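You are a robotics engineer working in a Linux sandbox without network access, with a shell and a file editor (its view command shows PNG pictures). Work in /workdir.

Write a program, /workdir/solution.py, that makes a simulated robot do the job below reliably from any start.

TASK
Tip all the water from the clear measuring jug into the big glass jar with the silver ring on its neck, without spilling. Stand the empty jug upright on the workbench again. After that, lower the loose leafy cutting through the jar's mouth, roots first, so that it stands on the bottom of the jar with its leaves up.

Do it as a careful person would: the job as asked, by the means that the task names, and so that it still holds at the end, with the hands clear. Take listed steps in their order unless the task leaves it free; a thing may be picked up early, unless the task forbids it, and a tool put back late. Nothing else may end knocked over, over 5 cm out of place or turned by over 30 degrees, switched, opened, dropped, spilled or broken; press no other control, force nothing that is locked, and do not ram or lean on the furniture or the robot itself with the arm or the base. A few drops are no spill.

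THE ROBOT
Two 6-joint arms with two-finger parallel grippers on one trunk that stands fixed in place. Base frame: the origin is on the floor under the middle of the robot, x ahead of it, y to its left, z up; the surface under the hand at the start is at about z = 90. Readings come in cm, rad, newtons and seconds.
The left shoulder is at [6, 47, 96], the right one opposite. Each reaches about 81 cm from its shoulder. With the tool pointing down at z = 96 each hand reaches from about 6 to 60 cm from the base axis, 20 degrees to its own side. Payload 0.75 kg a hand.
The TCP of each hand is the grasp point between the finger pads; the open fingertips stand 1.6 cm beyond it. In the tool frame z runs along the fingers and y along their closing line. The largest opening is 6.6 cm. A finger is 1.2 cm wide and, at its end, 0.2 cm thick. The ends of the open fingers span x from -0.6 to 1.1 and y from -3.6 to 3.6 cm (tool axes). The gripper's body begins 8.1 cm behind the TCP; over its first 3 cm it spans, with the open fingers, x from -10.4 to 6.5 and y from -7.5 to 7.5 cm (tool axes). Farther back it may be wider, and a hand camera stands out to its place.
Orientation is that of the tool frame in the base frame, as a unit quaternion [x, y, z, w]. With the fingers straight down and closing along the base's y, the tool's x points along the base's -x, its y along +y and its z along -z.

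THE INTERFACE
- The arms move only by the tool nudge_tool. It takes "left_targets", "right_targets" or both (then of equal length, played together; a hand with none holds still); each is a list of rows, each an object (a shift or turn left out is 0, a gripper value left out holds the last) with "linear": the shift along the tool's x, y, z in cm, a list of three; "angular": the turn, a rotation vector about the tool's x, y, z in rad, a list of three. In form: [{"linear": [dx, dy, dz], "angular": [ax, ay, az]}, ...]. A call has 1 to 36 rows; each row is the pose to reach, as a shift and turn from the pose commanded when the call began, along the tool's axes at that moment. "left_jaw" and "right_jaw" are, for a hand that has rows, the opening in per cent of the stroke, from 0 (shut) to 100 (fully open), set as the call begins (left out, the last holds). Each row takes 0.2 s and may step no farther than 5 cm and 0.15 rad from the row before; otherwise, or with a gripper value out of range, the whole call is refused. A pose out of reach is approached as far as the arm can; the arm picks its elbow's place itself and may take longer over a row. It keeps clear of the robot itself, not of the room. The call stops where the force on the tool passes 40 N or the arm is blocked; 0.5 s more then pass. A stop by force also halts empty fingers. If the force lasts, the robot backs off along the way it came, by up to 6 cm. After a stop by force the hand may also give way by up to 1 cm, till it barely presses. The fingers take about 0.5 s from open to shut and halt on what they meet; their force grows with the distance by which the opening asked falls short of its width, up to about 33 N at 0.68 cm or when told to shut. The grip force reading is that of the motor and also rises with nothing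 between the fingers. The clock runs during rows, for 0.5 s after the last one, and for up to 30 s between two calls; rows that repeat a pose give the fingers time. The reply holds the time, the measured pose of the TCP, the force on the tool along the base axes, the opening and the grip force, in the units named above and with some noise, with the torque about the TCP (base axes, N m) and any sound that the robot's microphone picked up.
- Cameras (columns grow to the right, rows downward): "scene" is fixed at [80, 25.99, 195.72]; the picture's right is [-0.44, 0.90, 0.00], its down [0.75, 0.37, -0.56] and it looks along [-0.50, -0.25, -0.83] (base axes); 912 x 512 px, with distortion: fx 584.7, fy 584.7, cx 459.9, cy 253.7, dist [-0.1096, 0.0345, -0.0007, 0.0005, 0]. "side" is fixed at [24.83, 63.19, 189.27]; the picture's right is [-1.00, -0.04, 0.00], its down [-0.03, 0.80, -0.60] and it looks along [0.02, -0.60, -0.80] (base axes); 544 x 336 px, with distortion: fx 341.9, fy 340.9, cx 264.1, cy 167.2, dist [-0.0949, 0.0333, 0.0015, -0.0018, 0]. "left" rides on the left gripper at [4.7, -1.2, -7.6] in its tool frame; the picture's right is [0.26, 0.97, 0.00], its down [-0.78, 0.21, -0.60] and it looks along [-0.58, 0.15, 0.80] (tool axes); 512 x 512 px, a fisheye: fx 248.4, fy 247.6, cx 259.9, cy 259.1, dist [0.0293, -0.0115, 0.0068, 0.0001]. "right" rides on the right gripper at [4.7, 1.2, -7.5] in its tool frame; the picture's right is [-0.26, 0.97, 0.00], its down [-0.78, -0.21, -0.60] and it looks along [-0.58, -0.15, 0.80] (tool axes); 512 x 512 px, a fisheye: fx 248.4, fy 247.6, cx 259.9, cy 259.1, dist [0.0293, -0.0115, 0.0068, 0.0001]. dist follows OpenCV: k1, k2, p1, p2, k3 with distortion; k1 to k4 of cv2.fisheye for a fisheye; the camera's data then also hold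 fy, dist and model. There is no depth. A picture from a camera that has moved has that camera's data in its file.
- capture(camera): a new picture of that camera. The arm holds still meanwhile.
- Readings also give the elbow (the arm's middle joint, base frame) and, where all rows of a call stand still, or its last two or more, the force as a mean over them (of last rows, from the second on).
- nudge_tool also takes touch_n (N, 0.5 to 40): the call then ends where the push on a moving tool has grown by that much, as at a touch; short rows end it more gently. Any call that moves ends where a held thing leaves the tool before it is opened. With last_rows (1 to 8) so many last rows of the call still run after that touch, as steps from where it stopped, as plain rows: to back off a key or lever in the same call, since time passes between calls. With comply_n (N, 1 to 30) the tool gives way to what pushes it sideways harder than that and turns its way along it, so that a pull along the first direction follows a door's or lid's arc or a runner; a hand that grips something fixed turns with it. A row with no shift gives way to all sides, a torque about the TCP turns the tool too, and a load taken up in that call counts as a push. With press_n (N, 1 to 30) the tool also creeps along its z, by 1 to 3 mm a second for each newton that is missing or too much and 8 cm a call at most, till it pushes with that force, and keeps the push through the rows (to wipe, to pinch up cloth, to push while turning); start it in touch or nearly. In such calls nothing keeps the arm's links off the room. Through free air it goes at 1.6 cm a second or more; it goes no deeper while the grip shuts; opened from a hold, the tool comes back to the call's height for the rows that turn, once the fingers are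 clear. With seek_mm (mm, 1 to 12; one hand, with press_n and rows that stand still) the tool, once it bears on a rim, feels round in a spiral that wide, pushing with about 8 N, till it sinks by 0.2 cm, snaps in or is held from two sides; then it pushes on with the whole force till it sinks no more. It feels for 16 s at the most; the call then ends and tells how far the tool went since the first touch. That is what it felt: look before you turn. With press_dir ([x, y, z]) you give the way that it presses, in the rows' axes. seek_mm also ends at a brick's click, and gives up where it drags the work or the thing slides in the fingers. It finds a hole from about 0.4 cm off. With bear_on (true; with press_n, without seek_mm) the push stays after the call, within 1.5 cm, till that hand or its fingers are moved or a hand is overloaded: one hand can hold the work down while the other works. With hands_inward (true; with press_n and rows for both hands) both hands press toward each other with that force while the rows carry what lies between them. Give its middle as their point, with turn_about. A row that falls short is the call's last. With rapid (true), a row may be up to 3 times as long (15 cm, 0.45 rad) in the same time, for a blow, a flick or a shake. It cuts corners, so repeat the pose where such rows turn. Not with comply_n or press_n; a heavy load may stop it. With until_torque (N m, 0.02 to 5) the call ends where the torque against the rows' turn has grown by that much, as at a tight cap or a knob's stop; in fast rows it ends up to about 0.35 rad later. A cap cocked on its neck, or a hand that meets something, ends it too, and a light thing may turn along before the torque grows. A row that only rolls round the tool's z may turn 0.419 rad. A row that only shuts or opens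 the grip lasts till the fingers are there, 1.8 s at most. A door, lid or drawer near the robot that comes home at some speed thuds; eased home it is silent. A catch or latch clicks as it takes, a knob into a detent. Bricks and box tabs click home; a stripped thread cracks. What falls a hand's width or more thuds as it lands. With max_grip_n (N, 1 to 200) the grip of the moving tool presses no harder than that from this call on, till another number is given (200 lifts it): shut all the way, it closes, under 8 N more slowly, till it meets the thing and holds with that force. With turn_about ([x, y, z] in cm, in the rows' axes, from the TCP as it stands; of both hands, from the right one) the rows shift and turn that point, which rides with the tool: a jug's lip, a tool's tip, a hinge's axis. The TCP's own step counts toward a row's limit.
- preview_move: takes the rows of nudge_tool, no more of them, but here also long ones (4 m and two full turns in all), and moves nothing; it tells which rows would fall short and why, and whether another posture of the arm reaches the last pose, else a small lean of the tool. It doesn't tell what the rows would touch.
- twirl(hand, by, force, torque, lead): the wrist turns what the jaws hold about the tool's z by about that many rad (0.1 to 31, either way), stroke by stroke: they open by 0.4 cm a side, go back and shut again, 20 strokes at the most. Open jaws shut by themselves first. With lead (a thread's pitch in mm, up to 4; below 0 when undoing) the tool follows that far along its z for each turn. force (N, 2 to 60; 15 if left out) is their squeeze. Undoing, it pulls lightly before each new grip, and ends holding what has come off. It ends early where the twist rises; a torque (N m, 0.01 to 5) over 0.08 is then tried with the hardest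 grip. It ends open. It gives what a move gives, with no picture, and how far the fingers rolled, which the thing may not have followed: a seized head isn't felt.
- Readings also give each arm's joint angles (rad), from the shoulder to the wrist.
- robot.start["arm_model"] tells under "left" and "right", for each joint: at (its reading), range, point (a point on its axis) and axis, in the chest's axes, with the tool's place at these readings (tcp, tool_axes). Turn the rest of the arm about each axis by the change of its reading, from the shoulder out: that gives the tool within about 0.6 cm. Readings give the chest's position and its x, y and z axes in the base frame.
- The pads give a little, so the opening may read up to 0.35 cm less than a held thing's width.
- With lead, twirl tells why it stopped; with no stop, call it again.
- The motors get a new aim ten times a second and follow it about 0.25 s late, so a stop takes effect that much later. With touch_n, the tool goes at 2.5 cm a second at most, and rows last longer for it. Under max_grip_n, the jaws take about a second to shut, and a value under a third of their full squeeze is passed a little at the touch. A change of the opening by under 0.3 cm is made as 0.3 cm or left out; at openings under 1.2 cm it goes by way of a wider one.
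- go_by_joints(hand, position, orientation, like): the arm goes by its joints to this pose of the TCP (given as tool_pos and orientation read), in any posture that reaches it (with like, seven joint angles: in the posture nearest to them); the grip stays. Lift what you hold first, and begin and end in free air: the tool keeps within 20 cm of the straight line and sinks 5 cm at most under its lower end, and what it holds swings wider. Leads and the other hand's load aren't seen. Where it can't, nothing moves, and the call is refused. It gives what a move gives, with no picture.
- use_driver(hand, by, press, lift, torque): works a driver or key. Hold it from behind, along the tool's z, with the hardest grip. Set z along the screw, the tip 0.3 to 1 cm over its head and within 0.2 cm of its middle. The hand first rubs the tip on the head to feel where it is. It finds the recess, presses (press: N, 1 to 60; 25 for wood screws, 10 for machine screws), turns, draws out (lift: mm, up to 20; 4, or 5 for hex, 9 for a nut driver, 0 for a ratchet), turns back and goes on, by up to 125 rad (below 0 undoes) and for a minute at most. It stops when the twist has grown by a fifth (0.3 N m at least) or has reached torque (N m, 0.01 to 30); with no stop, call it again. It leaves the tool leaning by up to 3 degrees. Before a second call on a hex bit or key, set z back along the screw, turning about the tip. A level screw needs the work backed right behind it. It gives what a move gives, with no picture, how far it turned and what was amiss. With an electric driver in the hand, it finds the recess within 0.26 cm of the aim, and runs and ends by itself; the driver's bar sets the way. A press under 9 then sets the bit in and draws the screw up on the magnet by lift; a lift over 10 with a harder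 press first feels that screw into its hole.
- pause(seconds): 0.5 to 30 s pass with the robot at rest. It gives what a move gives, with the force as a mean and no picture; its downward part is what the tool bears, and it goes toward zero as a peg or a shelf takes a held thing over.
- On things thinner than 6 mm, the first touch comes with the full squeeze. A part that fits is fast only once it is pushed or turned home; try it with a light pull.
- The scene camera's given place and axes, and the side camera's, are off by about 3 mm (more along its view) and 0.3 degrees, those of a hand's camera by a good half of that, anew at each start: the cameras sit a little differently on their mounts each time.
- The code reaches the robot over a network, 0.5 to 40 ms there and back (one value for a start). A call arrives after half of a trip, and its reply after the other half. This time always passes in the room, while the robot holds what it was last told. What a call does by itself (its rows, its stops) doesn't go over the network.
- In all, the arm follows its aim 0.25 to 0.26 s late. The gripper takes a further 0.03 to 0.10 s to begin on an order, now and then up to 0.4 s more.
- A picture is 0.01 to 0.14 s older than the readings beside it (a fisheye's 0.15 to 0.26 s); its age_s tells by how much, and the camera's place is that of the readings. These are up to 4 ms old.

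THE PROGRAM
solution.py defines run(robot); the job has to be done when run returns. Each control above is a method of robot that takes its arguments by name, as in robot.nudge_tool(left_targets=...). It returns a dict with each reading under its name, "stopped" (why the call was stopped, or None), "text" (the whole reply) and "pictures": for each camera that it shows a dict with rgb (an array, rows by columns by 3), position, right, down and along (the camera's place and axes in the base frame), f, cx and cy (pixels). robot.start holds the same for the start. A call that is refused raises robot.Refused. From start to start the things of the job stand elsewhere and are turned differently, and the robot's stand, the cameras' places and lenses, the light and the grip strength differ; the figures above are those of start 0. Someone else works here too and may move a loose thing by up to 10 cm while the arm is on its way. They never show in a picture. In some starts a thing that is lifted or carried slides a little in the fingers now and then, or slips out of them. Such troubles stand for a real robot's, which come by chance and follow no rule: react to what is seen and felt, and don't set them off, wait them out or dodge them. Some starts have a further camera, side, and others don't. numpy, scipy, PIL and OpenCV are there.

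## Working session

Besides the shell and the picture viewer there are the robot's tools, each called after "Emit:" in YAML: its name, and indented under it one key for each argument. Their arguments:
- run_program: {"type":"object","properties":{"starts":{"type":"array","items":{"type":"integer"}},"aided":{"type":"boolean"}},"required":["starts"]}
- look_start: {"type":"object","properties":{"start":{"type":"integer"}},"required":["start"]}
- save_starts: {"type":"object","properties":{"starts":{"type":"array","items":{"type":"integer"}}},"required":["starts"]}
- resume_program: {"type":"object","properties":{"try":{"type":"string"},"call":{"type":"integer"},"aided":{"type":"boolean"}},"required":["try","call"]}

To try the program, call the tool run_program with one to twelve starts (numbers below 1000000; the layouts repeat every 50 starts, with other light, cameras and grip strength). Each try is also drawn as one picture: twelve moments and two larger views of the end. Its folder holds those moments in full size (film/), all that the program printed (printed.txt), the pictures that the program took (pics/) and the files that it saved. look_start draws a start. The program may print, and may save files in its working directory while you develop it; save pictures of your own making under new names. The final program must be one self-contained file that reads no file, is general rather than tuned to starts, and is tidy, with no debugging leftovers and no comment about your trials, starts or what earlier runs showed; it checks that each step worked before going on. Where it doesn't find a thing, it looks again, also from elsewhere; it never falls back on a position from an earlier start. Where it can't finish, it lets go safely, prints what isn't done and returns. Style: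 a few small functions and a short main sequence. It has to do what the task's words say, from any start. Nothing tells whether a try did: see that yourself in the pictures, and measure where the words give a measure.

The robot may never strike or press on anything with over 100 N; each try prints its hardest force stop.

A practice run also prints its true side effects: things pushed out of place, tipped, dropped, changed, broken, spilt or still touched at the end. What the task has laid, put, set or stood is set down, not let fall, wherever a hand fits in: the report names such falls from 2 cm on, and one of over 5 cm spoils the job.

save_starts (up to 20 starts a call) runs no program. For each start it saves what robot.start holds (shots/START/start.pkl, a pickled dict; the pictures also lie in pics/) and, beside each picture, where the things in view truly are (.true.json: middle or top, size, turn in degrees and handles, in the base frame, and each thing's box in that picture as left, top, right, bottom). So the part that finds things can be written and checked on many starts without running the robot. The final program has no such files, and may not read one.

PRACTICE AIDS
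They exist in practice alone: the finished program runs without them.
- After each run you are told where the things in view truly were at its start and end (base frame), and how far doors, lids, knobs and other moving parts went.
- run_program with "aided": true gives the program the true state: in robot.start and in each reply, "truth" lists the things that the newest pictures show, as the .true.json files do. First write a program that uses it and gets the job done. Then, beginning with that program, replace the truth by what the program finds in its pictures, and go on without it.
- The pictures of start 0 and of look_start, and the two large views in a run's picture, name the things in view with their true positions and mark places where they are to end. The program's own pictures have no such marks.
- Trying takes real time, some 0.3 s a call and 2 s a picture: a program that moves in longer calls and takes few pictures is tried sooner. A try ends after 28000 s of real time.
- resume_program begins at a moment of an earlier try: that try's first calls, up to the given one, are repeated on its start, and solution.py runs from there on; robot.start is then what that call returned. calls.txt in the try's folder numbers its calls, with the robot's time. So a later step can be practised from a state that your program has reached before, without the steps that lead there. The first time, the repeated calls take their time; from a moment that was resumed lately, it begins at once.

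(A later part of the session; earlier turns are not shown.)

```bash
cd /workdir; cat src/a_geometry.py src/b_things.py src/c_vision.py
```

```text
"""Pour the jug into the jar, stand the jug down again, then stand the cutting in the jar.

Things are found by fitting line models to the pictures. Grasps and paths are chosen with a
model of the arm. Units are cm and rad; a pose is a 4 x 4 matrix in the base frame.
"""
from collections import namedtuple
from itertools import product

import cv2
import numpy as np
from numpy.linalg import inv, norm
from scipy import ndimage
from scipy.interpolate import CubicSpline
from scipy.optimize import least_squares
from scipy.spatial.transform import Rotation

DEG = np.pi / 180
BENCH = 90.0


class Trouble(Exception):
    """A step could not be done."""


# ---------------------------------------------------------------- poses

def shift(x=0.0, y=0.0, z=0.0):
    offset = np.stack(np.broadcast_arrays(x, y, z), -1)
    pose = np.tile(np.eye(4), offset.shape[:-1] + (1, 1))
    pose[..., :3, 3] = offset
    return pose


def turn(axis, angle):
    i, j = {"x": (1, 2), "y": (2, 0), "z": (0, 1)}[axis]
    pose = np.tile(np.eye(4), np.shape(angle) + (1, 1))
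    pose[..., i, i] = pose[..., j, j] = np.cos(angle)
    pose[..., j, i] = np.sin(angle)
    pose[..., i, j] = -np.sin(angle)
    return pose


def from_vector(vector):
    """The pose for a shift and a rotation vector."""
    vector = np.asarray(vector, float)
    pose = shift(*vector[..., :3].T)
    pose[..., :3, :3] = Rotation.from_rotvec(vector[..., 3:]).as_matrix()
    return pose


def to_vector(pose):
    return np.concatenate([pose[..., :3, 3], Rotation.from_matrix(pose[..., :3, :3]).as_rotvec()], -1)


def place(pose, points):
    """Points (n x 3) moved by one pose or by each of several."""
    return points @ np.swapaxes(pose[..., :3, :3], -1, -2) + pose[..., None, :3, 3]


def wrap(angle):
    return (angle + np.pi) % (2 * np.pi) - np.pi


def heading(pose):
    return np.arctan2(pose[1, 0], pose[0, 0])


def lean(pose):
    return np.arccos(np.clip(pose[2, 2], -1, 1))


def standing(x, y, yaw=0.0):
    return shift(x, y, BENCH) @ turn("z", yaw)


def upright(pose):
    return standing(*pose[:2, 3], heading(pose))


def line(start, end, count):
    """Poses evenly spaced from start to end."""
    return start @ from_vector(np.linspace(0, 1, count)[:, None] * to_vector(inv(start) @ end))


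def grid(*axes):
    return [a.ravel() for a in np.meshgrid(*axes, indexing="ij")]


# ---------------------------------------------------------------- the things

def curve(knots, spacing):
    knots = np.array(knots, float)
    run = np.r_[0, np.cumsum(norm(np.diff(knots, axis=0), axis=1))]
    return CubicSpline(run, knots, bc_type="natural")(np.linspace(0, run[-1], int(run[-1] / spacing) + 1))


def circle(radius, z, count, span=np.pi):
    angle = np.linspace(-span, span, count, endpoint=False) + span / count
    radius = radius(abs(angle)) if callable(radius) else radius
    return np.c_[radius * np.cos(angle), radius * np.sin(angle), np.full(count, z)]


def blob(centre, radius):
    """A round patch, as three short wide lines that cross."""
    return [(centre + np.outer([-0.15, 0.15], radius * axis), radius) for axis in np.eye(3)]


class Lines:
    """Lines, given as (points, half width), that stand out in one channel by about `contrast`. Edges have no width."""

    def __init__(self, channel, contrast, *lines):
        self.channel, self.contrast = channel, contrast
        self.points = np.vstack([points for points, _ in lines])
        steps = np.vstack([np.gradient(points, axis=0) for points, _ in lines])
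        self.ahead = self.points + 0.2 * steps / norm(steps, axis=1)[:, None]
        self.radius = np.concatenate([np.full(len(points), radius) for points, radius in lines])


class Thing:
    """`lines` give its pose, `core` its place at any yaw, `patches` confirm it, `balls` are its bulk.

    `outline` gives finer lines for an eye at a known place in the thing's frame.
    `play` is how far it may shift and turn in the fingers, by its own axes.
    A `heavy` thing keeps shut fingers apart and is felt when it is set down.
    """

    def __init__(self, name, lines, core, patches, balls, yaws, outline=None, play=None, heavy=False):
        self.name, self.lines, self.core, self.patches, self.yaws = name, lines, core, patches, yaws
        self.outline, self.play, self.heavy = outline or (lambda eye: lines), np.array(play), heavy
        self.balls = np.vstack([np.c_[np.atleast_2d(p), np.full(len(np.atleast_2d(p)), r)] for p, r in balls])


def wall_radius(z):
    return 4.85 + 0.075 * z


def rod_edges(points, radii, eye):
    across = np.cross(np.gradient(points, axis=0), points - eye)
    across *= norm(across * radii, axis=1, keepdims=True) / np.sum(across ** 2, 1, keepdims=True)
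    return (points + across, 0), (points - across, 0)


def jug_outline(eye):
    """The rim, the two sides, the near half of the foot and the handle."""
    facing = np.arctan2(eye[1], eye[0])
    spread = np.arccos(np.clip(wall_radius(eye[2]) / np.hypot(*eye[:2]), -0.9, 0.9))
    heights = np.linspace(1, 11.5, 22)
    side = np.c_[wall_radius(heights), 0 * heights, heights]
    sides = [(place(pose, side), 0) for pose in turn("z", facing + np.array([-spread, spread]))]
    foot = place(turn("z", facing + np.pi * (eye[2] < 0)), circle(4.7, 0.1, 30, spread if eye[2] > 0 else np.pi - spread))
    return Lines("grey", 0.06, *rod_edges(circle(rim_radius, JUG_HEIGHT, 48), 0.22, eye), *sides, (foot, 0),
                 *rod_edges(HANDLE, [0.52, 1.05, 0.52], eye))


def jar_outline(eye):
    """The flat top of the ring, which looks narrower where it is seen at a slant."""
    ring = circle(3.97, JAR_HEIGHT, 48)
    across = np.cross(np.gradient(ring, axis=0), ring - eye)
    return Lines("grey", 0.2, (ring, 0.36 * norm(across[:, :2], axis=1) / norm(across, axis=1)))


def rim_radius(angle):
    """The jug's rim, by the angle from its handle; the spout lies opposite."""
    return np.interp(angle / DEG, [120, 135, 147, 155, 162, 168, 174, 180],
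                     [5.86, 5.9, 6.01, 6.25, 6.57, 6.9, 7.05, 7.08])


JUG_HEIGHT, JAR_HEIGHT, JAR_FLOOR = 14.45, 17.4, 0.4
LIP = np.array([-7.05, 0.0, JUG_HEIGHT])
HANDLE = curve([[6.3, 0, 13.7], [7.3, 0, 13.7], [8.4, 0, 13.4], [9.25, 0, 12.6], [9.62, 0, 11.3], [9.55, 0, 9],
                [9.42, 0, 6], [9.3, 0, 3.5]], 0.45)
HANDLE_TOP = curve([[6.6, 0, 13.6], [7.6, 0, 13.55], [8.7, 0, 13.2]], 0.3)
STEMS = [
    [[0.21, 0.45, 2.5], [0.66, 0.32, 7], [0.82, -0.05, 12], [0.39, -0.32, 17], [-0.06, -0.63, 21], [-0.29, -0.8, 23.5]],
    [[0.89, 0.05, 2.5], [0.89, 0.07, 7.3], [0.33, 0.31, 11.9], [-0.66, -0.61, 16.35], [-2.05, -1.49, 19.15],
     [-4.11, -3.17, 23.1]],
    [[-0.57, -0.07, 2.5], [-0.5, -0.04, 7], [-0.78, -0.46, 12], [-1.74, -1.2, 16], [-3.06, -1.71, 18.2],
     [-4.48, -2.07, 19.26], [-7.98, -2.57, 20.2], [-12.18, -3.21, 21.2]]]
LEAVES = np.array([[0.1, -0.8, 25.3], [-5.8, -5.4, 25.3]])
ALL_YAWS = np.arange(0, 360, 6) * DEG

JUG = Thing("jug",
            Lines("grey", 0.06, (circle(rim_radius, JUG_HEIGHT, 90), 0.1), (HANDLE_TOP, 1.0)),
            Lines("grey", 0.06, (circle(5.9, JUG_HEIGHT, 36), 0.1)),
            Lines("grey", 0.1, (HANDLE_TOP, 1.0), *blob([0, 0, 1.5], 5.0)),
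            [(circle(3.8, 12.6, 10), 2.3), (circle(3.2, 7.5, 8), 2.4), (circle(2.8, 2.0, 8), 2.2),
             ([-6, 0, 13.6], 1.2), (curve([[8, 0, 13], [9.5, 0, 11], [9.4, 0, 4]], 2.2), 1.3)],
            ALL_YAWS, jug_outline, play=[0.2, 0.3, 0.3] + [3 * DEG] * 3, heavy=True)
JAR = Thing("jar",
            Lines("grey", 0.3, (circle(3.97, JAR_HEIGHT, 48), 0.36)),
            Lines("grey", 0.3, (circle(3.97, JAR_HEIGHT, 24), 0.36)),
            Lines("green", 0.03, *blob([0, 0, 1.5], 5.0)),
            [(circle(3.3, 16.3, 12), 1.2), (circle(2.5, 12.5, 8), 2.5), ([[0, 0, 8], [0, 0, 4]], 5.0)], [0.0], jar_outline)
CUTTING = Thing("cutting",
                Lines("green", 0.05, *[(curve(stem, 0.6), 0.2) for stem in STEMS]),
                Lines("green", 0.05, (curve([[0.2, 0.15, 4], [0.1, -0.05, 13]], 0.7), 0.8), *blob([0, 0, 2], 3.0)),
                Lines("green", 0.08, *blob([0, 0, 2], 3.0), *blob(LEAVES[0], 1.8), *blob(LEAVES[1], 2.8)),
                [([0, 0, 2], 3.0), (curve([[0, 0, 6], [0.2, -0.05, 13], [-0.1, -0.55, 22]], 2.5), 1.2),
                 (curve(STEMS[1][3:], 2), 0.6), (curve(STEMS[2][3:], 1.8), 0.6),
                 (LEAVES[0], 2.0), (LEAVES[1], 2.9)],
                ALL_YAWS, play=[0.25, 0.25, 0.9, 3 * DEG, 3 * DEG, 6 * DEG])


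# ---------------------------------------------------------------- seeing

class Frame:
    """A pose that a fit may correct: parent, pivot, a correction within `doubt`, then offset."""

    def __init__(self, pivot, doubt, parent=None, offset=np.eye(4)):
        self.pivot, self.doubt, self.parent, self.offset = pivot, np.array(doubt), parent, offset
        self.error = np.zeros(6)

    def chain(self):
        return [self] + (self.parent.chain() if self.parent else [])

    def pose(self, errors=None):
        error = errors[self] if errors else self.error
        own = self.pivot @ from_vector(error * self.doubt) @ self.offset
        return self.parent.pose(errors) @ own if self.parent else own


def camera_pose(picture):
    axes = Rotation.from_matrix(np.array([picture[k] for k in ("right", "down", "along")], float).T)
    return from_vector(np.r_[picture["position"], axes.as_rotvec()])


def unhidden(eye, points, balls):
    """Which points no ball hides from the eye."""
    balls = balls[norm(balls[:, :3] - eye, axis=1) > balls[:, 3] + 0.5]
    distance = norm(points - eye, axis=1)[:, None]
    along = (points - eye) / distance @ (balls[:, :3] - eye).T
    hit = np.sum((balls[:, :3] - eye) ** 2, 1) - along ** 2 < (0.9 * balls[:, 3]) ** 2
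    return ~np.any(hit & (along > 0) & (along < distance), 1)


class View:
    """A picture and its camera's frame; `balls` are the robot's parts, which hide what lies behind them."""

    def __init__(self, picture, frame, balls):
        self.frame, self.size = frame, np.array(picture["rgb"].shape[1::-1])
        self.focal = np.array([picture["f"], picture.get("fy", picture["f"])])
        self.centre = np.array([picture["cx"], picture["cy"]])
        self.dist = np.r_[picture.get("dist", []), np.zeros(5)]
        self.fisheye = picture.get("model") == "fisheye"
        self.balls = place_balls(inv(frame.pose()), balls)
        rgb = cv2.GaussianBlur(picture["rgb"].astype(np.float32), (0, 0), 0.8 if self.fisheye else 0.65)
        grey = rgb.mean(2)
        green = (rgb[..., 1] - (rgb[..., 0] + rgb[..., 2]) / 2) / (cv2.blur(grey, (7, 7)) + 25)
        grey = np.log(grey + 15)
        self.maps = {"grey": grey, "green": green, "slope": 2 * np.dstack(np.gradient(grey)[::-1])}

    def pixels(self, points):
        """The pixels of points given in the camera's frame."""
        k, x, y, z = self.dist, points[..., 0], points[..., 1], points[..., 2]
        if self.fisheye:
            off = np.hypot(x, y) + 1e-9
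            angle = np.arctan2(off, z)
            scale = angle * np.polyval([k[3], k[2], k[1], k[0], 1], angle ** 2) / off
            u, v = x * scale, y * scale
        else:
            x, y = x / z, y / z
            r2 = x * x + y * y
            scale = np.polyval([k[4], k[1], k[0], 1], r2)
            u = x * scale + 2 * k[2] * x * y + k[3] * (r2 + 2 * x * x)
            v = y * scale + 2 * k[3] * x * y + k[2] * (r2 + 2 * y * y)
        return np.stack([u, v], -1) * self.focal + self.centre

    def sees(self, points):
        """Which points, given in the camera's frame, lie in the picture and are not hidden."""
        pixel, distance = self.pixels(points), norm(points, axis=-1)
        inside = np.all((pixel > 4) & (pixel < self.size - 5), -1) & (points[:, 2] > 0.52 * distance)
        return inside & unhidden(np.zeros(3), points, self.balls)

    def trace(self, lines, local):
        """Pixels, normals and half widths of lines at poses given in the camera's frame."""
        points = place(local, lines.points)
        pixel = self.pixels(points)
        step = self.pixels(place(local, lines.ahead)) - pixel
        normal = step[..., ::-1] * [1, -1] / (norm(step, axis=-1, keepdims=True) + 1e-9)
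        return pixel, normal, lines.radius * self.focal[0] / norm(points, axis=-1)

    def ridge(self, lines, pixel, normal, width, flanks=(1, -1)):
        """How a band of that half width stands out from both its sides, or an edge of none; 1 is a plain line."""
        def at(offset, channel=lines.channel):
            where = (pixel + normal * offset[..., None]).astype(np.float32)
            return cv2.remap(self.maps[channel], where, None, cv2.INTER_LINEAR, borderMode=cv2.BORDER_REPLICATE)
        if not width.any():
            slope = at(width, "slope").view(np.complex64)[..., 0] * (normal @ [1, -1j])
            return (abs(slope.real) - abs(slope.imag)) / lines.contrast
        middle, flank = (at(0.6 * width) + at(-0.6 * width) + at(0 * width)) / 3, 1.15 * width + 1.7
        return (middle - np.maximum(at(flanks[0] * flank), at(flanks[1] * flank))) / lines.contrast

    def support(self, lines, poses):
        """For each pose, the share of the lines that the picture bears out."""
        parts = np.array_split(inv(self.frame.pose()) @ poses, len(poses) // 3000 + 1)
        return np.concatenate([np.clip(self.ridge(lines, *self.trace(lines, p)), -0.4, 1).mean(1) for p in parts])


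def free_flanks(pixel, normal, width):
    """How many flank widths off, to either side of each band, no other band lies."""
    steps = np.outer([1, -1], [1, 1.6, 2.2, 2.8, 3.4])
    apart = (pixel + (steps[..., None] * (1.15 * width + 1.7))[..., None] * normal)[..., None, :] - pixel
    across = np.sum(apart * normal, -1)
    covered = np.any((abs(across) < width + 1.2) & (np.sum(apart ** 2, -1) - across ** 2 < (1.7 * width) ** 2), -1)
    return np.take_along_axis(steps, covered.argmin(1), 1)


def likeness(thing, view, poses):
    return 0.7 * view.support(thing.lines, poses) + 0.3 * view.support(thing.patches, poses)


def candidates(thing, view):
    """The likeliest poses in one picture of a thing that stands on the bench."""
    xs, ys = np.arange(16, 70, 0.3), np.arange(-60, 60, 0.3)
    spots = standing(*grid(xs, ys))
    shown = view.sees(place(inv(view.frame.pose()), spots[:, :3, 3] + thing.core.points.mean(0)))
    if not shown.any():
        return []
    score = np.full(len(spots), -1.0)
    score[shown] = view.support(thing.core, spots[shown])
    score = score.reshape(len(xs), len(ys))
    peaks = np.argwhere(score == ndimage.maximum_filter(score, 9))
    near, best = np.arange(-0.9, 1, 0.225), []
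    for i, j in peaks[np.argsort(-score[tuple(peaks.T)])[:6]]:
        poses = standing(*grid(xs[i] + near, ys[j] + near, thing.yaws))
        like = likeness(thing, view, poses)
        best.append((like.max(), poses[like.argmax()]))
    return [pose for _, pose in sorted(best, key=lambda pair: -pair[0])[:2]]


class Sight:
    """One thing in one view, with the marks where the picture has its lines."""

    def __init__(self, view, thing, frame):
        self.view, self.frame = view, frame
        self.lines = thing.outline(inv(self.local())[:3, 3])
        self.marks, self.support, self.shown = None, 0.0, 0.0

    def local(self, errors=None):
        return inv(self.view.frame.pose(errors)) @ self.frame.pose(errors)

    def slopes(self, frames):
        """The lines' pixels, and how they move with each error of the frames."""
        steps = 1e-3 * np.eye(6 * len(frames) + 1)[:, 1:]
        errors = {frame: frame.error + steps[:, 6 * i:6 * i + 6] for i, frame in enumerate(frames)}
        pixel = self.view.pixels(place(self.local(errors), self.lines.points))
        return pixel[0], np.moveaxis(pixel[1:] - pixel[0], 0, -1) / 1e-3

    def match(self, frames, spread):
        """Look round the lines for the best match that errors of covariance `spread` allow."""
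        points, ahead = place(self.local(), self.lines.points), place(self.local(), self.lines.ahead)
        shown = self.view.sees(points) & (norm(np.cross(ahead, points), axis=1) > 0.07 * norm(points, axis=1))
        self.marks, self.support, self.shown = None, 0.0, shown.mean()
        if shown.sum() < 12:
            return
        pixel, normal, width = (part[shown] for part in self.view.trace(self.lines, self.local()))
        sways = self.slopes(frames)[1][shown] @ np.linalg.cholesky(spread)
        sways = sways @ np.linalg.svd(np.vstack(sways), False)[2][:6].T
        reach = int(np.clip(3 * norm(sways, axis=2).max(), 10, 56))
        offsets = np.transpose(grid(*[np.arange(-reach, reach + 1)] * 2))
        flanks = free_flanks(pixel, normal, width)
        ridges = np.clip(self.view.ridge(self.lines, pixel + offsets[:, None], normal, width, flanks), 0, 1)
        best, chance = best_sway(ridges.reshape(2 * reach + 1, 2 * reach + 1, -1).astype(np.float32), sways)
        near = pixel + sways @ best + np.linspace(-1, 1, 7)[:, None, None] * normal * (1.2 + width[:, None] / 4)
        profile = self.view.ridge(self.lines, near, normal, width, flanks)
        weight = np.clip(profile.max(0), 0, 1)
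        self.support = (weight.mean() - chance) / (1.001 - chance)
        if self.support > 0.42:
            self.marks = shown, near[profile.argmax(0), np.arange(len(pixel))], normal, weight / (1 + width / 4)

    def equations(self, frames):
        """Weighted rows and right-hand sides that pull the lines onto their marks."""
        shown, marks, normal, weight = self.marks
        pixel, slopes = self.slopes(frames)
        miss = np.sum((marks - pixel[shown]) * normal, -1)
        weight = weight / np.sqrt(1 + np.minimum(miss * weight, 4 * np.median(abs(miss)) + 3) ** 2)
        return np.einsum("nik,ni,n->nk", slopes[shown], normal, weight), miss * weight


def best_sway(ridges, sways):
    """The mix of sways that lays the lines on the highest ridges round them, and the score of mere chance."""
    rng, middle, each = np.random.default_rng(0), len(ridges) // 2, np.arange(len(sways))
    size = norm(sways, axis=(0, 1)) / np.sqrt(len(sways))
    tried = 1.3 * rng.standard_normal((int(min(60 * np.prod(1 + size / 1.5), 16000)), len(size)))
    for slack in 3, 2, 1, 0:
        wide = cv2.dilate(ridges, np.ones((2 * slack + 1, 2 * slack + 1)))
        column, row = np.clip(np.rint(tried @ sways.transpose(1, 2, 0)).astype(int) + middle, 0, 2 * middle)
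        top = tried[np.argsort(0.003 * np.sum(tried ** 2, 1) - wide[column, row, each].mean(1))[:60]]
        jitter = np.linspace(0, 1, 40)[:, None, None] * np.minimum(0.7 * slack / size, 0.7)
        tried = np.vstack(top + jitter * rng.standard_normal((40,) + top.shape))
    return top[0], cv2.dilate(ridges, np.ones((2, 2))).mean()


def fit(sights):
    """Correct the frames of cameras and things together, till the things' lines lie on the pictures."""
    frames = list(dict.fromkeys(f for s in sights for f in s.view.frame.chain() + s.frame.chain()))

    def system(chosen):
        parts = [sight.equations(frames) for sight in chosen if sight.marks]
        rows = np.vstack([np.eye(6 * len(frames))] + [rows for rows, _ in parts])
        sides = np.concatenate([-frame.error for frame in frames] + [sides for _, sides in parts])
        return rows.T @ rows, rows.T @ sides

    for sight in sights:
        sight.match(frames, np.eye(6 * len(frames)))
        sight.marks = None
    sights = sorted((s for s in sights if s.support > 0.3), key=lambda s: (1 - s.support) / s.shown)
    for scale, sight in product((1, 0.3), sights):
        sight.match(frames, scale ** 2 * inv(system([s for s in sights if s is not sight])[0]))
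        for _ in range(3):
            for frame, step in zip(frames, np.linalg.solve(*system(sights)).reshape(-1, 6)):
                frame.error = frame.error + step
```

```bash
cd /workdir; cat src/d_kinematics.py src/e_arm.py src/f_scene.py
```

```text
# ---------------------------------------------------------------- the arm's model

SHOULDER = {"left": np.array([6.0, 47.0, 96.0]), "right": np.array([6.0, -47.0, 96.0])}
JOINT_SIGN = {"left": np.array([-1, 1, 1, -1, 1, -1]), "right": np.ones(6)}
LOWEST = np.array([-3.05, -1.81, 0.035, -2.95, 0.17, -2.95])
HIGHEST = np.array([3.05, 1.22, 3.1, 2.95, 2.2, 2.95])
UPPER_ARM, FOREARM, HAND = np.array([5.96, 0.0, 30.0]), 30.0, 19.97
LEVEL = turn("y", np.pi / 2)
STROKE = 6.6


def links(side, joints):
    """The poses of elbow, wrist and tool."""
    q = np.moveaxis(joints, -1, 0)
    elbow = shift(*SHOULDER[side]) @ turn("z", q[0]) @ turn("y", q[1]) @ shift(*UPPER_ARM) @ turn("y", q[2] - np.pi / 2)
    wrist = elbow @ shift(FOREARM) @ turn("x", q[3]) @ turn("y", q[4])
    return elbow, wrist, wrist @ turn("x", q[5]) @ shift(HAND) @ LEVEL


def solve(side, path):
    """Joints along tool paths (..., n, 4, 4); the wrist always stays bent the same way."""
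    wrist = path[..., :3, 3] - HAND * path[..., :3, 2] - SHOULDER[side]
    upper, offset = norm(UPPER_ARM), np.arctan2(UPPER_ARM[0], UPPER_ARM[2])
    out, distance = norm(wrist[..., :2], axis=-1), norm(wrist, axis=-1)
    fold = np.arccos(np.clip((distance ** 2 - upper ** 2 - FOREARM ** 2) / (2 * upper * FOREARM), -1, 1))
    swing = np.arctan2(wrist[..., 1], wrist[..., 0])
    tip = np.arctan2(out, wrist[..., 2]) - np.arctan2(FOREARM * np.sin(fold), upper + FOREARM * np.cos(fold)) - offset
    rest = turn("y", np.pi / 2 - tip - fold - offset) @ turn("z", -swing) @ path @ inv(LEVEL)
    twist = np.unwrap(np.arctan2(rest[..., 1, 0], -rest[..., 2, 0]))
    roll = np.unwrap(np.arctan2(rest[..., 0, 1], rest[..., 0, 2]))
    return np.stack([swing, tip, fold + offset, twist, np.arccos(np.clip(rest[..., 0, 0], -1, 1)), roll], -1)


def ease_of(joints):
    """How well the arm can work at these joints: 1 with ease, 0 just about, less not at all.

    An arm that is nearly straight is avoided, as its friction then reads as a great force.
    """
    tip, fold = np.exp(1j * joints[..., 1]), np.exp(1j * joints[..., 2])
    wrist = tip * (complex(UPPER_ARM[2], UPPER_ARM[0]) + FOREARM * fold)
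    stops = np.minimum(joints - LOWEST, HIGHEST - joints).min(-1)
    bent = (joints[..., 2] - 0.5) / 0.7
    return np.min([(stops - 0.08) / 0.25, bent * abs(bent), (wrist.imag - 6) / 6], 0)


def gripper_balls(opening):
    y = opening / 2
    fingers = [(x, s * (y + out), z, r) for s in (-1, 1) for x, out, z, r in
               [(0.4, 0.2, 1.0, 0.7), (0.4, 0.7, -0.3, 1.1), (0.3, 1.2, -2, 1.7), (1.4, 1.4, -4.3, 1.7), (-1.3, 1.4, -4.3, 1.6),
                (1.5, 2.6, -5.8, 1.6), (-1.5, 2.6, -5.8, 1.6)]]
    rail = [(0, y, -8.3, 2.5) for y in (-6, -3, 0, 3, 6)]
    cameras = [(5, 0, -7.8, 2.0), (-5, 0, -12, 2.0), (-8.5, 0, -11.5, 3.2)]
    return np.array(fingers + rail + cameras + [(-1, 0, -12, 3.0), (0, 0, -16, 3.5), (0, 0, -20, 3.6)])


def place_balls(pose, balls):
    centres = place(pose, balls[:, :3])
    return np.concatenate([centres, np.broadcast_to(balls[:, 3:], centres.shape[:-1] + (1,))], -1)


def arm_balls(side, joints, tool_balls):
    """The balls of forearm and tool."""
    elbow, _, tool = links(side, joints)
    forearm = np.array([(x, 0, 0, 3.6) for x in range(0, 30, 5)])
    return np.concatenate([place_balls(elbow, forearm), place_balls(tool, tool_balls)], -2)


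def shoulder_balls(side, joints):
    """The balls of the arm's foot and upper arm."""
    turret = shift(*SHOULDER[side]) @ turn("z", joints[..., 0])
    foot = place_balls(turret, np.array([(0, 0, -2, 7.5), (0, 0, -9, 10.0)]))
    upper = place_balls(turret @ turn("y", joints[..., 1]), np.array([(0, 0, z, 3.8) for z in range(8, 31, 5)]))
    return np.concatenate([foot, upper], -2)


def gap(balls, others):
    """The least distance between balls (..., n, 4) and others (..., m, 4)."""
    squares = (np.sum(balls[..., :, None, :3] ** 2, -1) + np.sum(others[..., None, :, :3] ** 2, -1)
               - 2 * balls[..., :3] @ np.swapaxes(others[..., :3], -1, -2))
    return np.min(np.sqrt(np.maximum(squares, 0)) - balls[..., :, None, 3] - others[..., None, :, 3], axis=(-1, -2))


# ---------------------------------------------------------------- moving

FAST, CAREFUL, SLOW = (3.5, 0.12), (1.6, 0.06), (0.6, 0.03)


def timed(side, path, pace):
    """Rows along a path that start and end gently; `pace` is the most cm and rad in a row.

    The straighter the arm, the more slowly its elbow moves.
    """
    steps, fold = to_vector(inv(path[:-1]) @ path[1:]), solve(side, path)[:, 2]
    elbow = abs(np.diff(fold)) / np.clip(np.minimum(fold[:-1], fold[1:]) - 0.65, 0.15, 1) / FAST[1]
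    cost = np.max([norm(steps[:, :3], axis=1) / pace[0], norm(steps[:, 3:], axis=1) / pace[1], elbow], 0)
    spent = np.r_[0, np.cumsum(cost + 1e-6)]
    count = int(spent[-1]) + 3
    speed = np.minimum(np.minimum(np.arange(count) + 1, count - np.arange(count)), 3)
    index = np.interp(spent[-1] * np.cumsum(speed) / speed.sum(), spent, np.arange(len(path)))
    first = np.minimum(index.astype(int), len(steps) - 1)
    return path[first] @ from_vector(steps[first] * (index - first)[:, None])


class Arm:
    """One arm. `bias` leads from the tool's reading to its true pose, `hold` from there to what it holds.

    `trail` lists the tool's poses since it took that thing up from `spot`.
    """

    def __init__(self, robot, side):
        self.robot, self.side = robot, side
        self.note(robot.start)
        self.command, self.bias = self.reading, np.eye(4)
        self.mount = inv(self.reading) @ camera_pose(robot.start["pictures"][side])
        self.held, self.hold, self.first_hold, self.trail, self.spot = None, None, None, [], None
        self.gape, self.slipped, self.haste = None, False, 1.0

    def note(self, reply):
        rotation = Rotation.from_quat(reply[self.side + "_orientation"]).as_rotvec()
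        self.reading = from_vector(np.r_[reply[self.side + "_tool_pos"], rotation])
        self.joints = np.delete(reply[self.side + "_joint angles"], 2) * JOINT_SIGN[self.side]
        self.opening, self.upthrust = reply[self.side + "_grip_width"], reply[self.side + "_ft_force"][2]

    @property
    def pose(self):
        return self.reading @ self.bias

    @property
    def empty(self):
        return self.slipped or (self.held.heavy and self.opening < 0.15)

    def balls(self):
        tool = place_balls(self.bias, gripper_balls(self.opening))
        return np.vstack([arm_balls(self.side, self.joints, tool), shoulder_balls(self.side, self.joints)])

    def send(self, poses, **options):
        """One call through commanded poses."""
        rows = [{"linear": v[:3].tolist(), "angular": v[3:].tolist()} for v in to_vector(inv(self.command) @ poses)]
        reply = self.robot.nudge_tool(**{self.side + "_targets": rows}, **options)
        self.note(reply)
        self.command = self.reading if reply["stopped"] else poses[-1]
        if reply["stopped"]:
            self.slipped = "left the tool" in reply["stopped"]
            self.haste = self.haste if self.slipped else 0.5
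            raise Trouble(f"the {self.side} arm was stopped: {reply['stopped']}")

    def play(self, commands, pace):
        rows = timed(self.side, np.concatenate([[self.command], commands]), self.haste * np.array(pace))
        for part in np.array_split(rows, (len(rows) - 1) // min(36, int(2.8 / pace[1])) + 1):
            self.send(part)

    def follow(self, path, pace=CAREFUL):
        """Take the true tool through poses, keeping the lead that the command has on the reading."""
        path = np.reshape(path, (-1, 4, 4)) @ inv(self.bias)
        path[:, :3, 3] += self.command[:3, 3] - self.reading[:3, 3]
        path[:, :3, :3] = self.command[:3, :3] @ self.reading[:3, :3].T @ path[:, :3, :3]
        self.play(path, pace)

    def settle(self, target, within=0.2):
        for _ in range(5):
            miss = to_vector(inv(self.pose) @ target)
            if norm(miss[:3]) < within and norm(miss[3:]) < 4 * within * DEG:
                break
            self.follow(target, SLOW)

    def swing(self, stops):
        """Go straight from one set of joint angles to the next."""
        joints = np.vstack([np.linspace(a, b, 25)[1:] for a, b in zip([self.joints, *stops], stops)])
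        self.play(links(self.side, joints)[2], FAST)

    def jaws(self, opening):
        self.send(np.array([self.command] * 6), **{self.side + "_jaw": 100 * opening / STROKE})


# ---------------------------------------------------------------- what is where

FIXED_DOUBT = [0.25] * 3 + [0.2 * DEG] * 3
HAND_DOUBT = [0.4] * 3 + [2.2 * DEG, 2.2 * DEG, 3.5 * DEG]
MOUNT_DOUBT = [0.05] * 3 + [0.1 * DEG] * 3
STANDING_DOUBT = [0.8, 0.8, 0.1, 0.2 * DEG, 0.2 * DEG, 5 * DEG]
GUESS_DOUBT = [1.8, 1.8, 0.1, 0.2 * DEG, 0.2 * DEG, 6 * DEG]


class Look:
    """Things fitted to a set of pictures, from where they are believed to be or from a guess."""

    def __init__(self, scene, pictures, things, guess=None):
        self.scene, self.frames = scene, {}
        self.hands = {side: Frame(arm.reading @ from_vector(0.7 * to_vector(arm.bias)) @ shift(z=-10), HAND_DOUBT, offset=shift(z=10))
                      for side, arm in scene.arms.items()}
        balls = np.vstack([arm.balls() for arm in scene.arms.values()])
        self.views = {name: View(picture, self.camera(name, picture), balls) for name, picture in pictures.items()}
        for thing in things:
            arm, guessed = scene.holder(thing), guess is not None and thing is things[-1]
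            pose = guess if guessed else scene.where(thing)
            if arm:
                hold = inv(arm.pose) @ pose
                pivot = shift(*-hold[:3, 3]) @ hold
                self.frames[thing] = Frame(pivot, thing.play * (2.5 if guessed else 1), self.hands[arm.side], inv(pivot) @ hold)
            else:
                self.frames[thing] = Frame(pose, GUESS_DOUBT if guessed else STANDING_DOUBT)
        self.sights = {(thing, name): Sight(view, thing, self.frames[thing])
                       for thing in things for name, view in self.views.items()}
        fit(list(self.sights.values()))

    def camera(self, name, picture):
        if name in self.hands:
            return Frame(self.scene.arms[name].mount, MOUNT_DOUBT, self.hands[name])
        return Frame(camera_pose(picture), FIXED_DOUBT)

    def cameras(self, thing):
        """The cameras that bear the thing out."""
        return [name for name in self.views if self.sights[thing, name].marks]

    def doubts(self, thing):
        """Whether the thing may have moved: under two cameras bear it out, or not the fixed one, or not its hand's."""
        fixed, holder = self.sights[thing, "scene"], self.scene.holder(thing)
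        return (len(self.cameras(thing)) < 2 or (fixed.shown > 0.5 and fixed.support < 0.55)
                or (holder and self.sights[thing, holder.side].support < 0.7))

    def misses(self, thing):
        return not self.cameras(thing) and any(self.sights[thing, name].shown > 0.7 for name in self.views)

    def evidence(self, thing):
        pose = self.frames[thing].pose()[None]
        return sum(self.sights[thing, name].shown * (likeness(thing, self.views[name], pose)[0] + self.sights[thing, name].support)
                   for name in self.cameras(thing))

    def keep(self):
        used = {frame for s in self.sights.values() if s.marks for frame in {*s.view.frame.chain()} ^ {*s.frame.chain()}}
        for side, arm in self.scene.arms.items():
            if self.hands[side] in used:
                arm.bias = inv(arm.reading) @ self.hands[side].pose()
        for thing, frame in self.frames.items():
            if frame.parent:
                self.scene.holder(thing).hold = inv(frame.parent.pose()) @ frame.pose()
            else:
                self.scene.places[thing] = upright(frame.pose())
        return self


class Scene:
    """The two arms and where the things are believed to be."""

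    def __init__(self, robot):
        self.robot = robot
        self.arms = {side: Arm(robot, side) for side in SHOULDER}
        self.eye = np.array(robot.start["pictures"]["scene"]["position"])
        self.places, self.tried = {}, []

    def where(self, thing):
        holder = self.holder(thing)
        return holder.pose @ holder.hold if holder else self.places[thing]

    def holder(self, thing):
        return next((arm for arm in self.arms.values() if arm.held is thing), None)

    def other(self, arm):
        return next(other for other in self.arms.values() if other is not arm)

    def travel(self, arm, goal):
        if np.max(abs(goal - arm.joints)) > 0.06:
            arm.swing(route(Room(self, arm.side), arm.joints, goal, arm.opening))

    def capture(self):
        reply = self.robot.pause(seconds=0.5)
        for arm in self.arms.values():
            arm.note(reply)
        return {name: self.robot.capture(camera=name)["pictures"][name] for name in ("scene", *self.arms)}

    def look(self, thing):
        """Measure the thing and the jar afresh."""
        pictures = self.capture()
        look = Look(self, pictures, [JAR, thing])
        if any([self.find(pictures, other) for other in (JAR, thing) if look.doubts(other)]):
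            look = Look(self, pictures, [JAR, thing])
        return look.keep()

    def find(self, pictures, thing):
        """Search for a thing on the bench, or below where it was held; it counts as found where two cameras agree."""
        things = [JAR, thing] if JAR in self.places and thing is not JAR else [thing]
        if self.holder(thing):
            guesses = shift(z=-np.arange(0, 7, 2)) @ self.where(thing)
        else:
            guesses = [pose for view in Look(self, pictures, []).views.values() for pose in candidates(thing, view)]
            guesses += [self.places[thing]] if thing in self.places else []
        best = max((Look(self, pictures, things, guess) for guess in guesses), key=lambda look: look.evidence(thing))
        return len(best.cameras(thing)) > 1 and best.evidence(thing) > 1.2 and best.keep()
```

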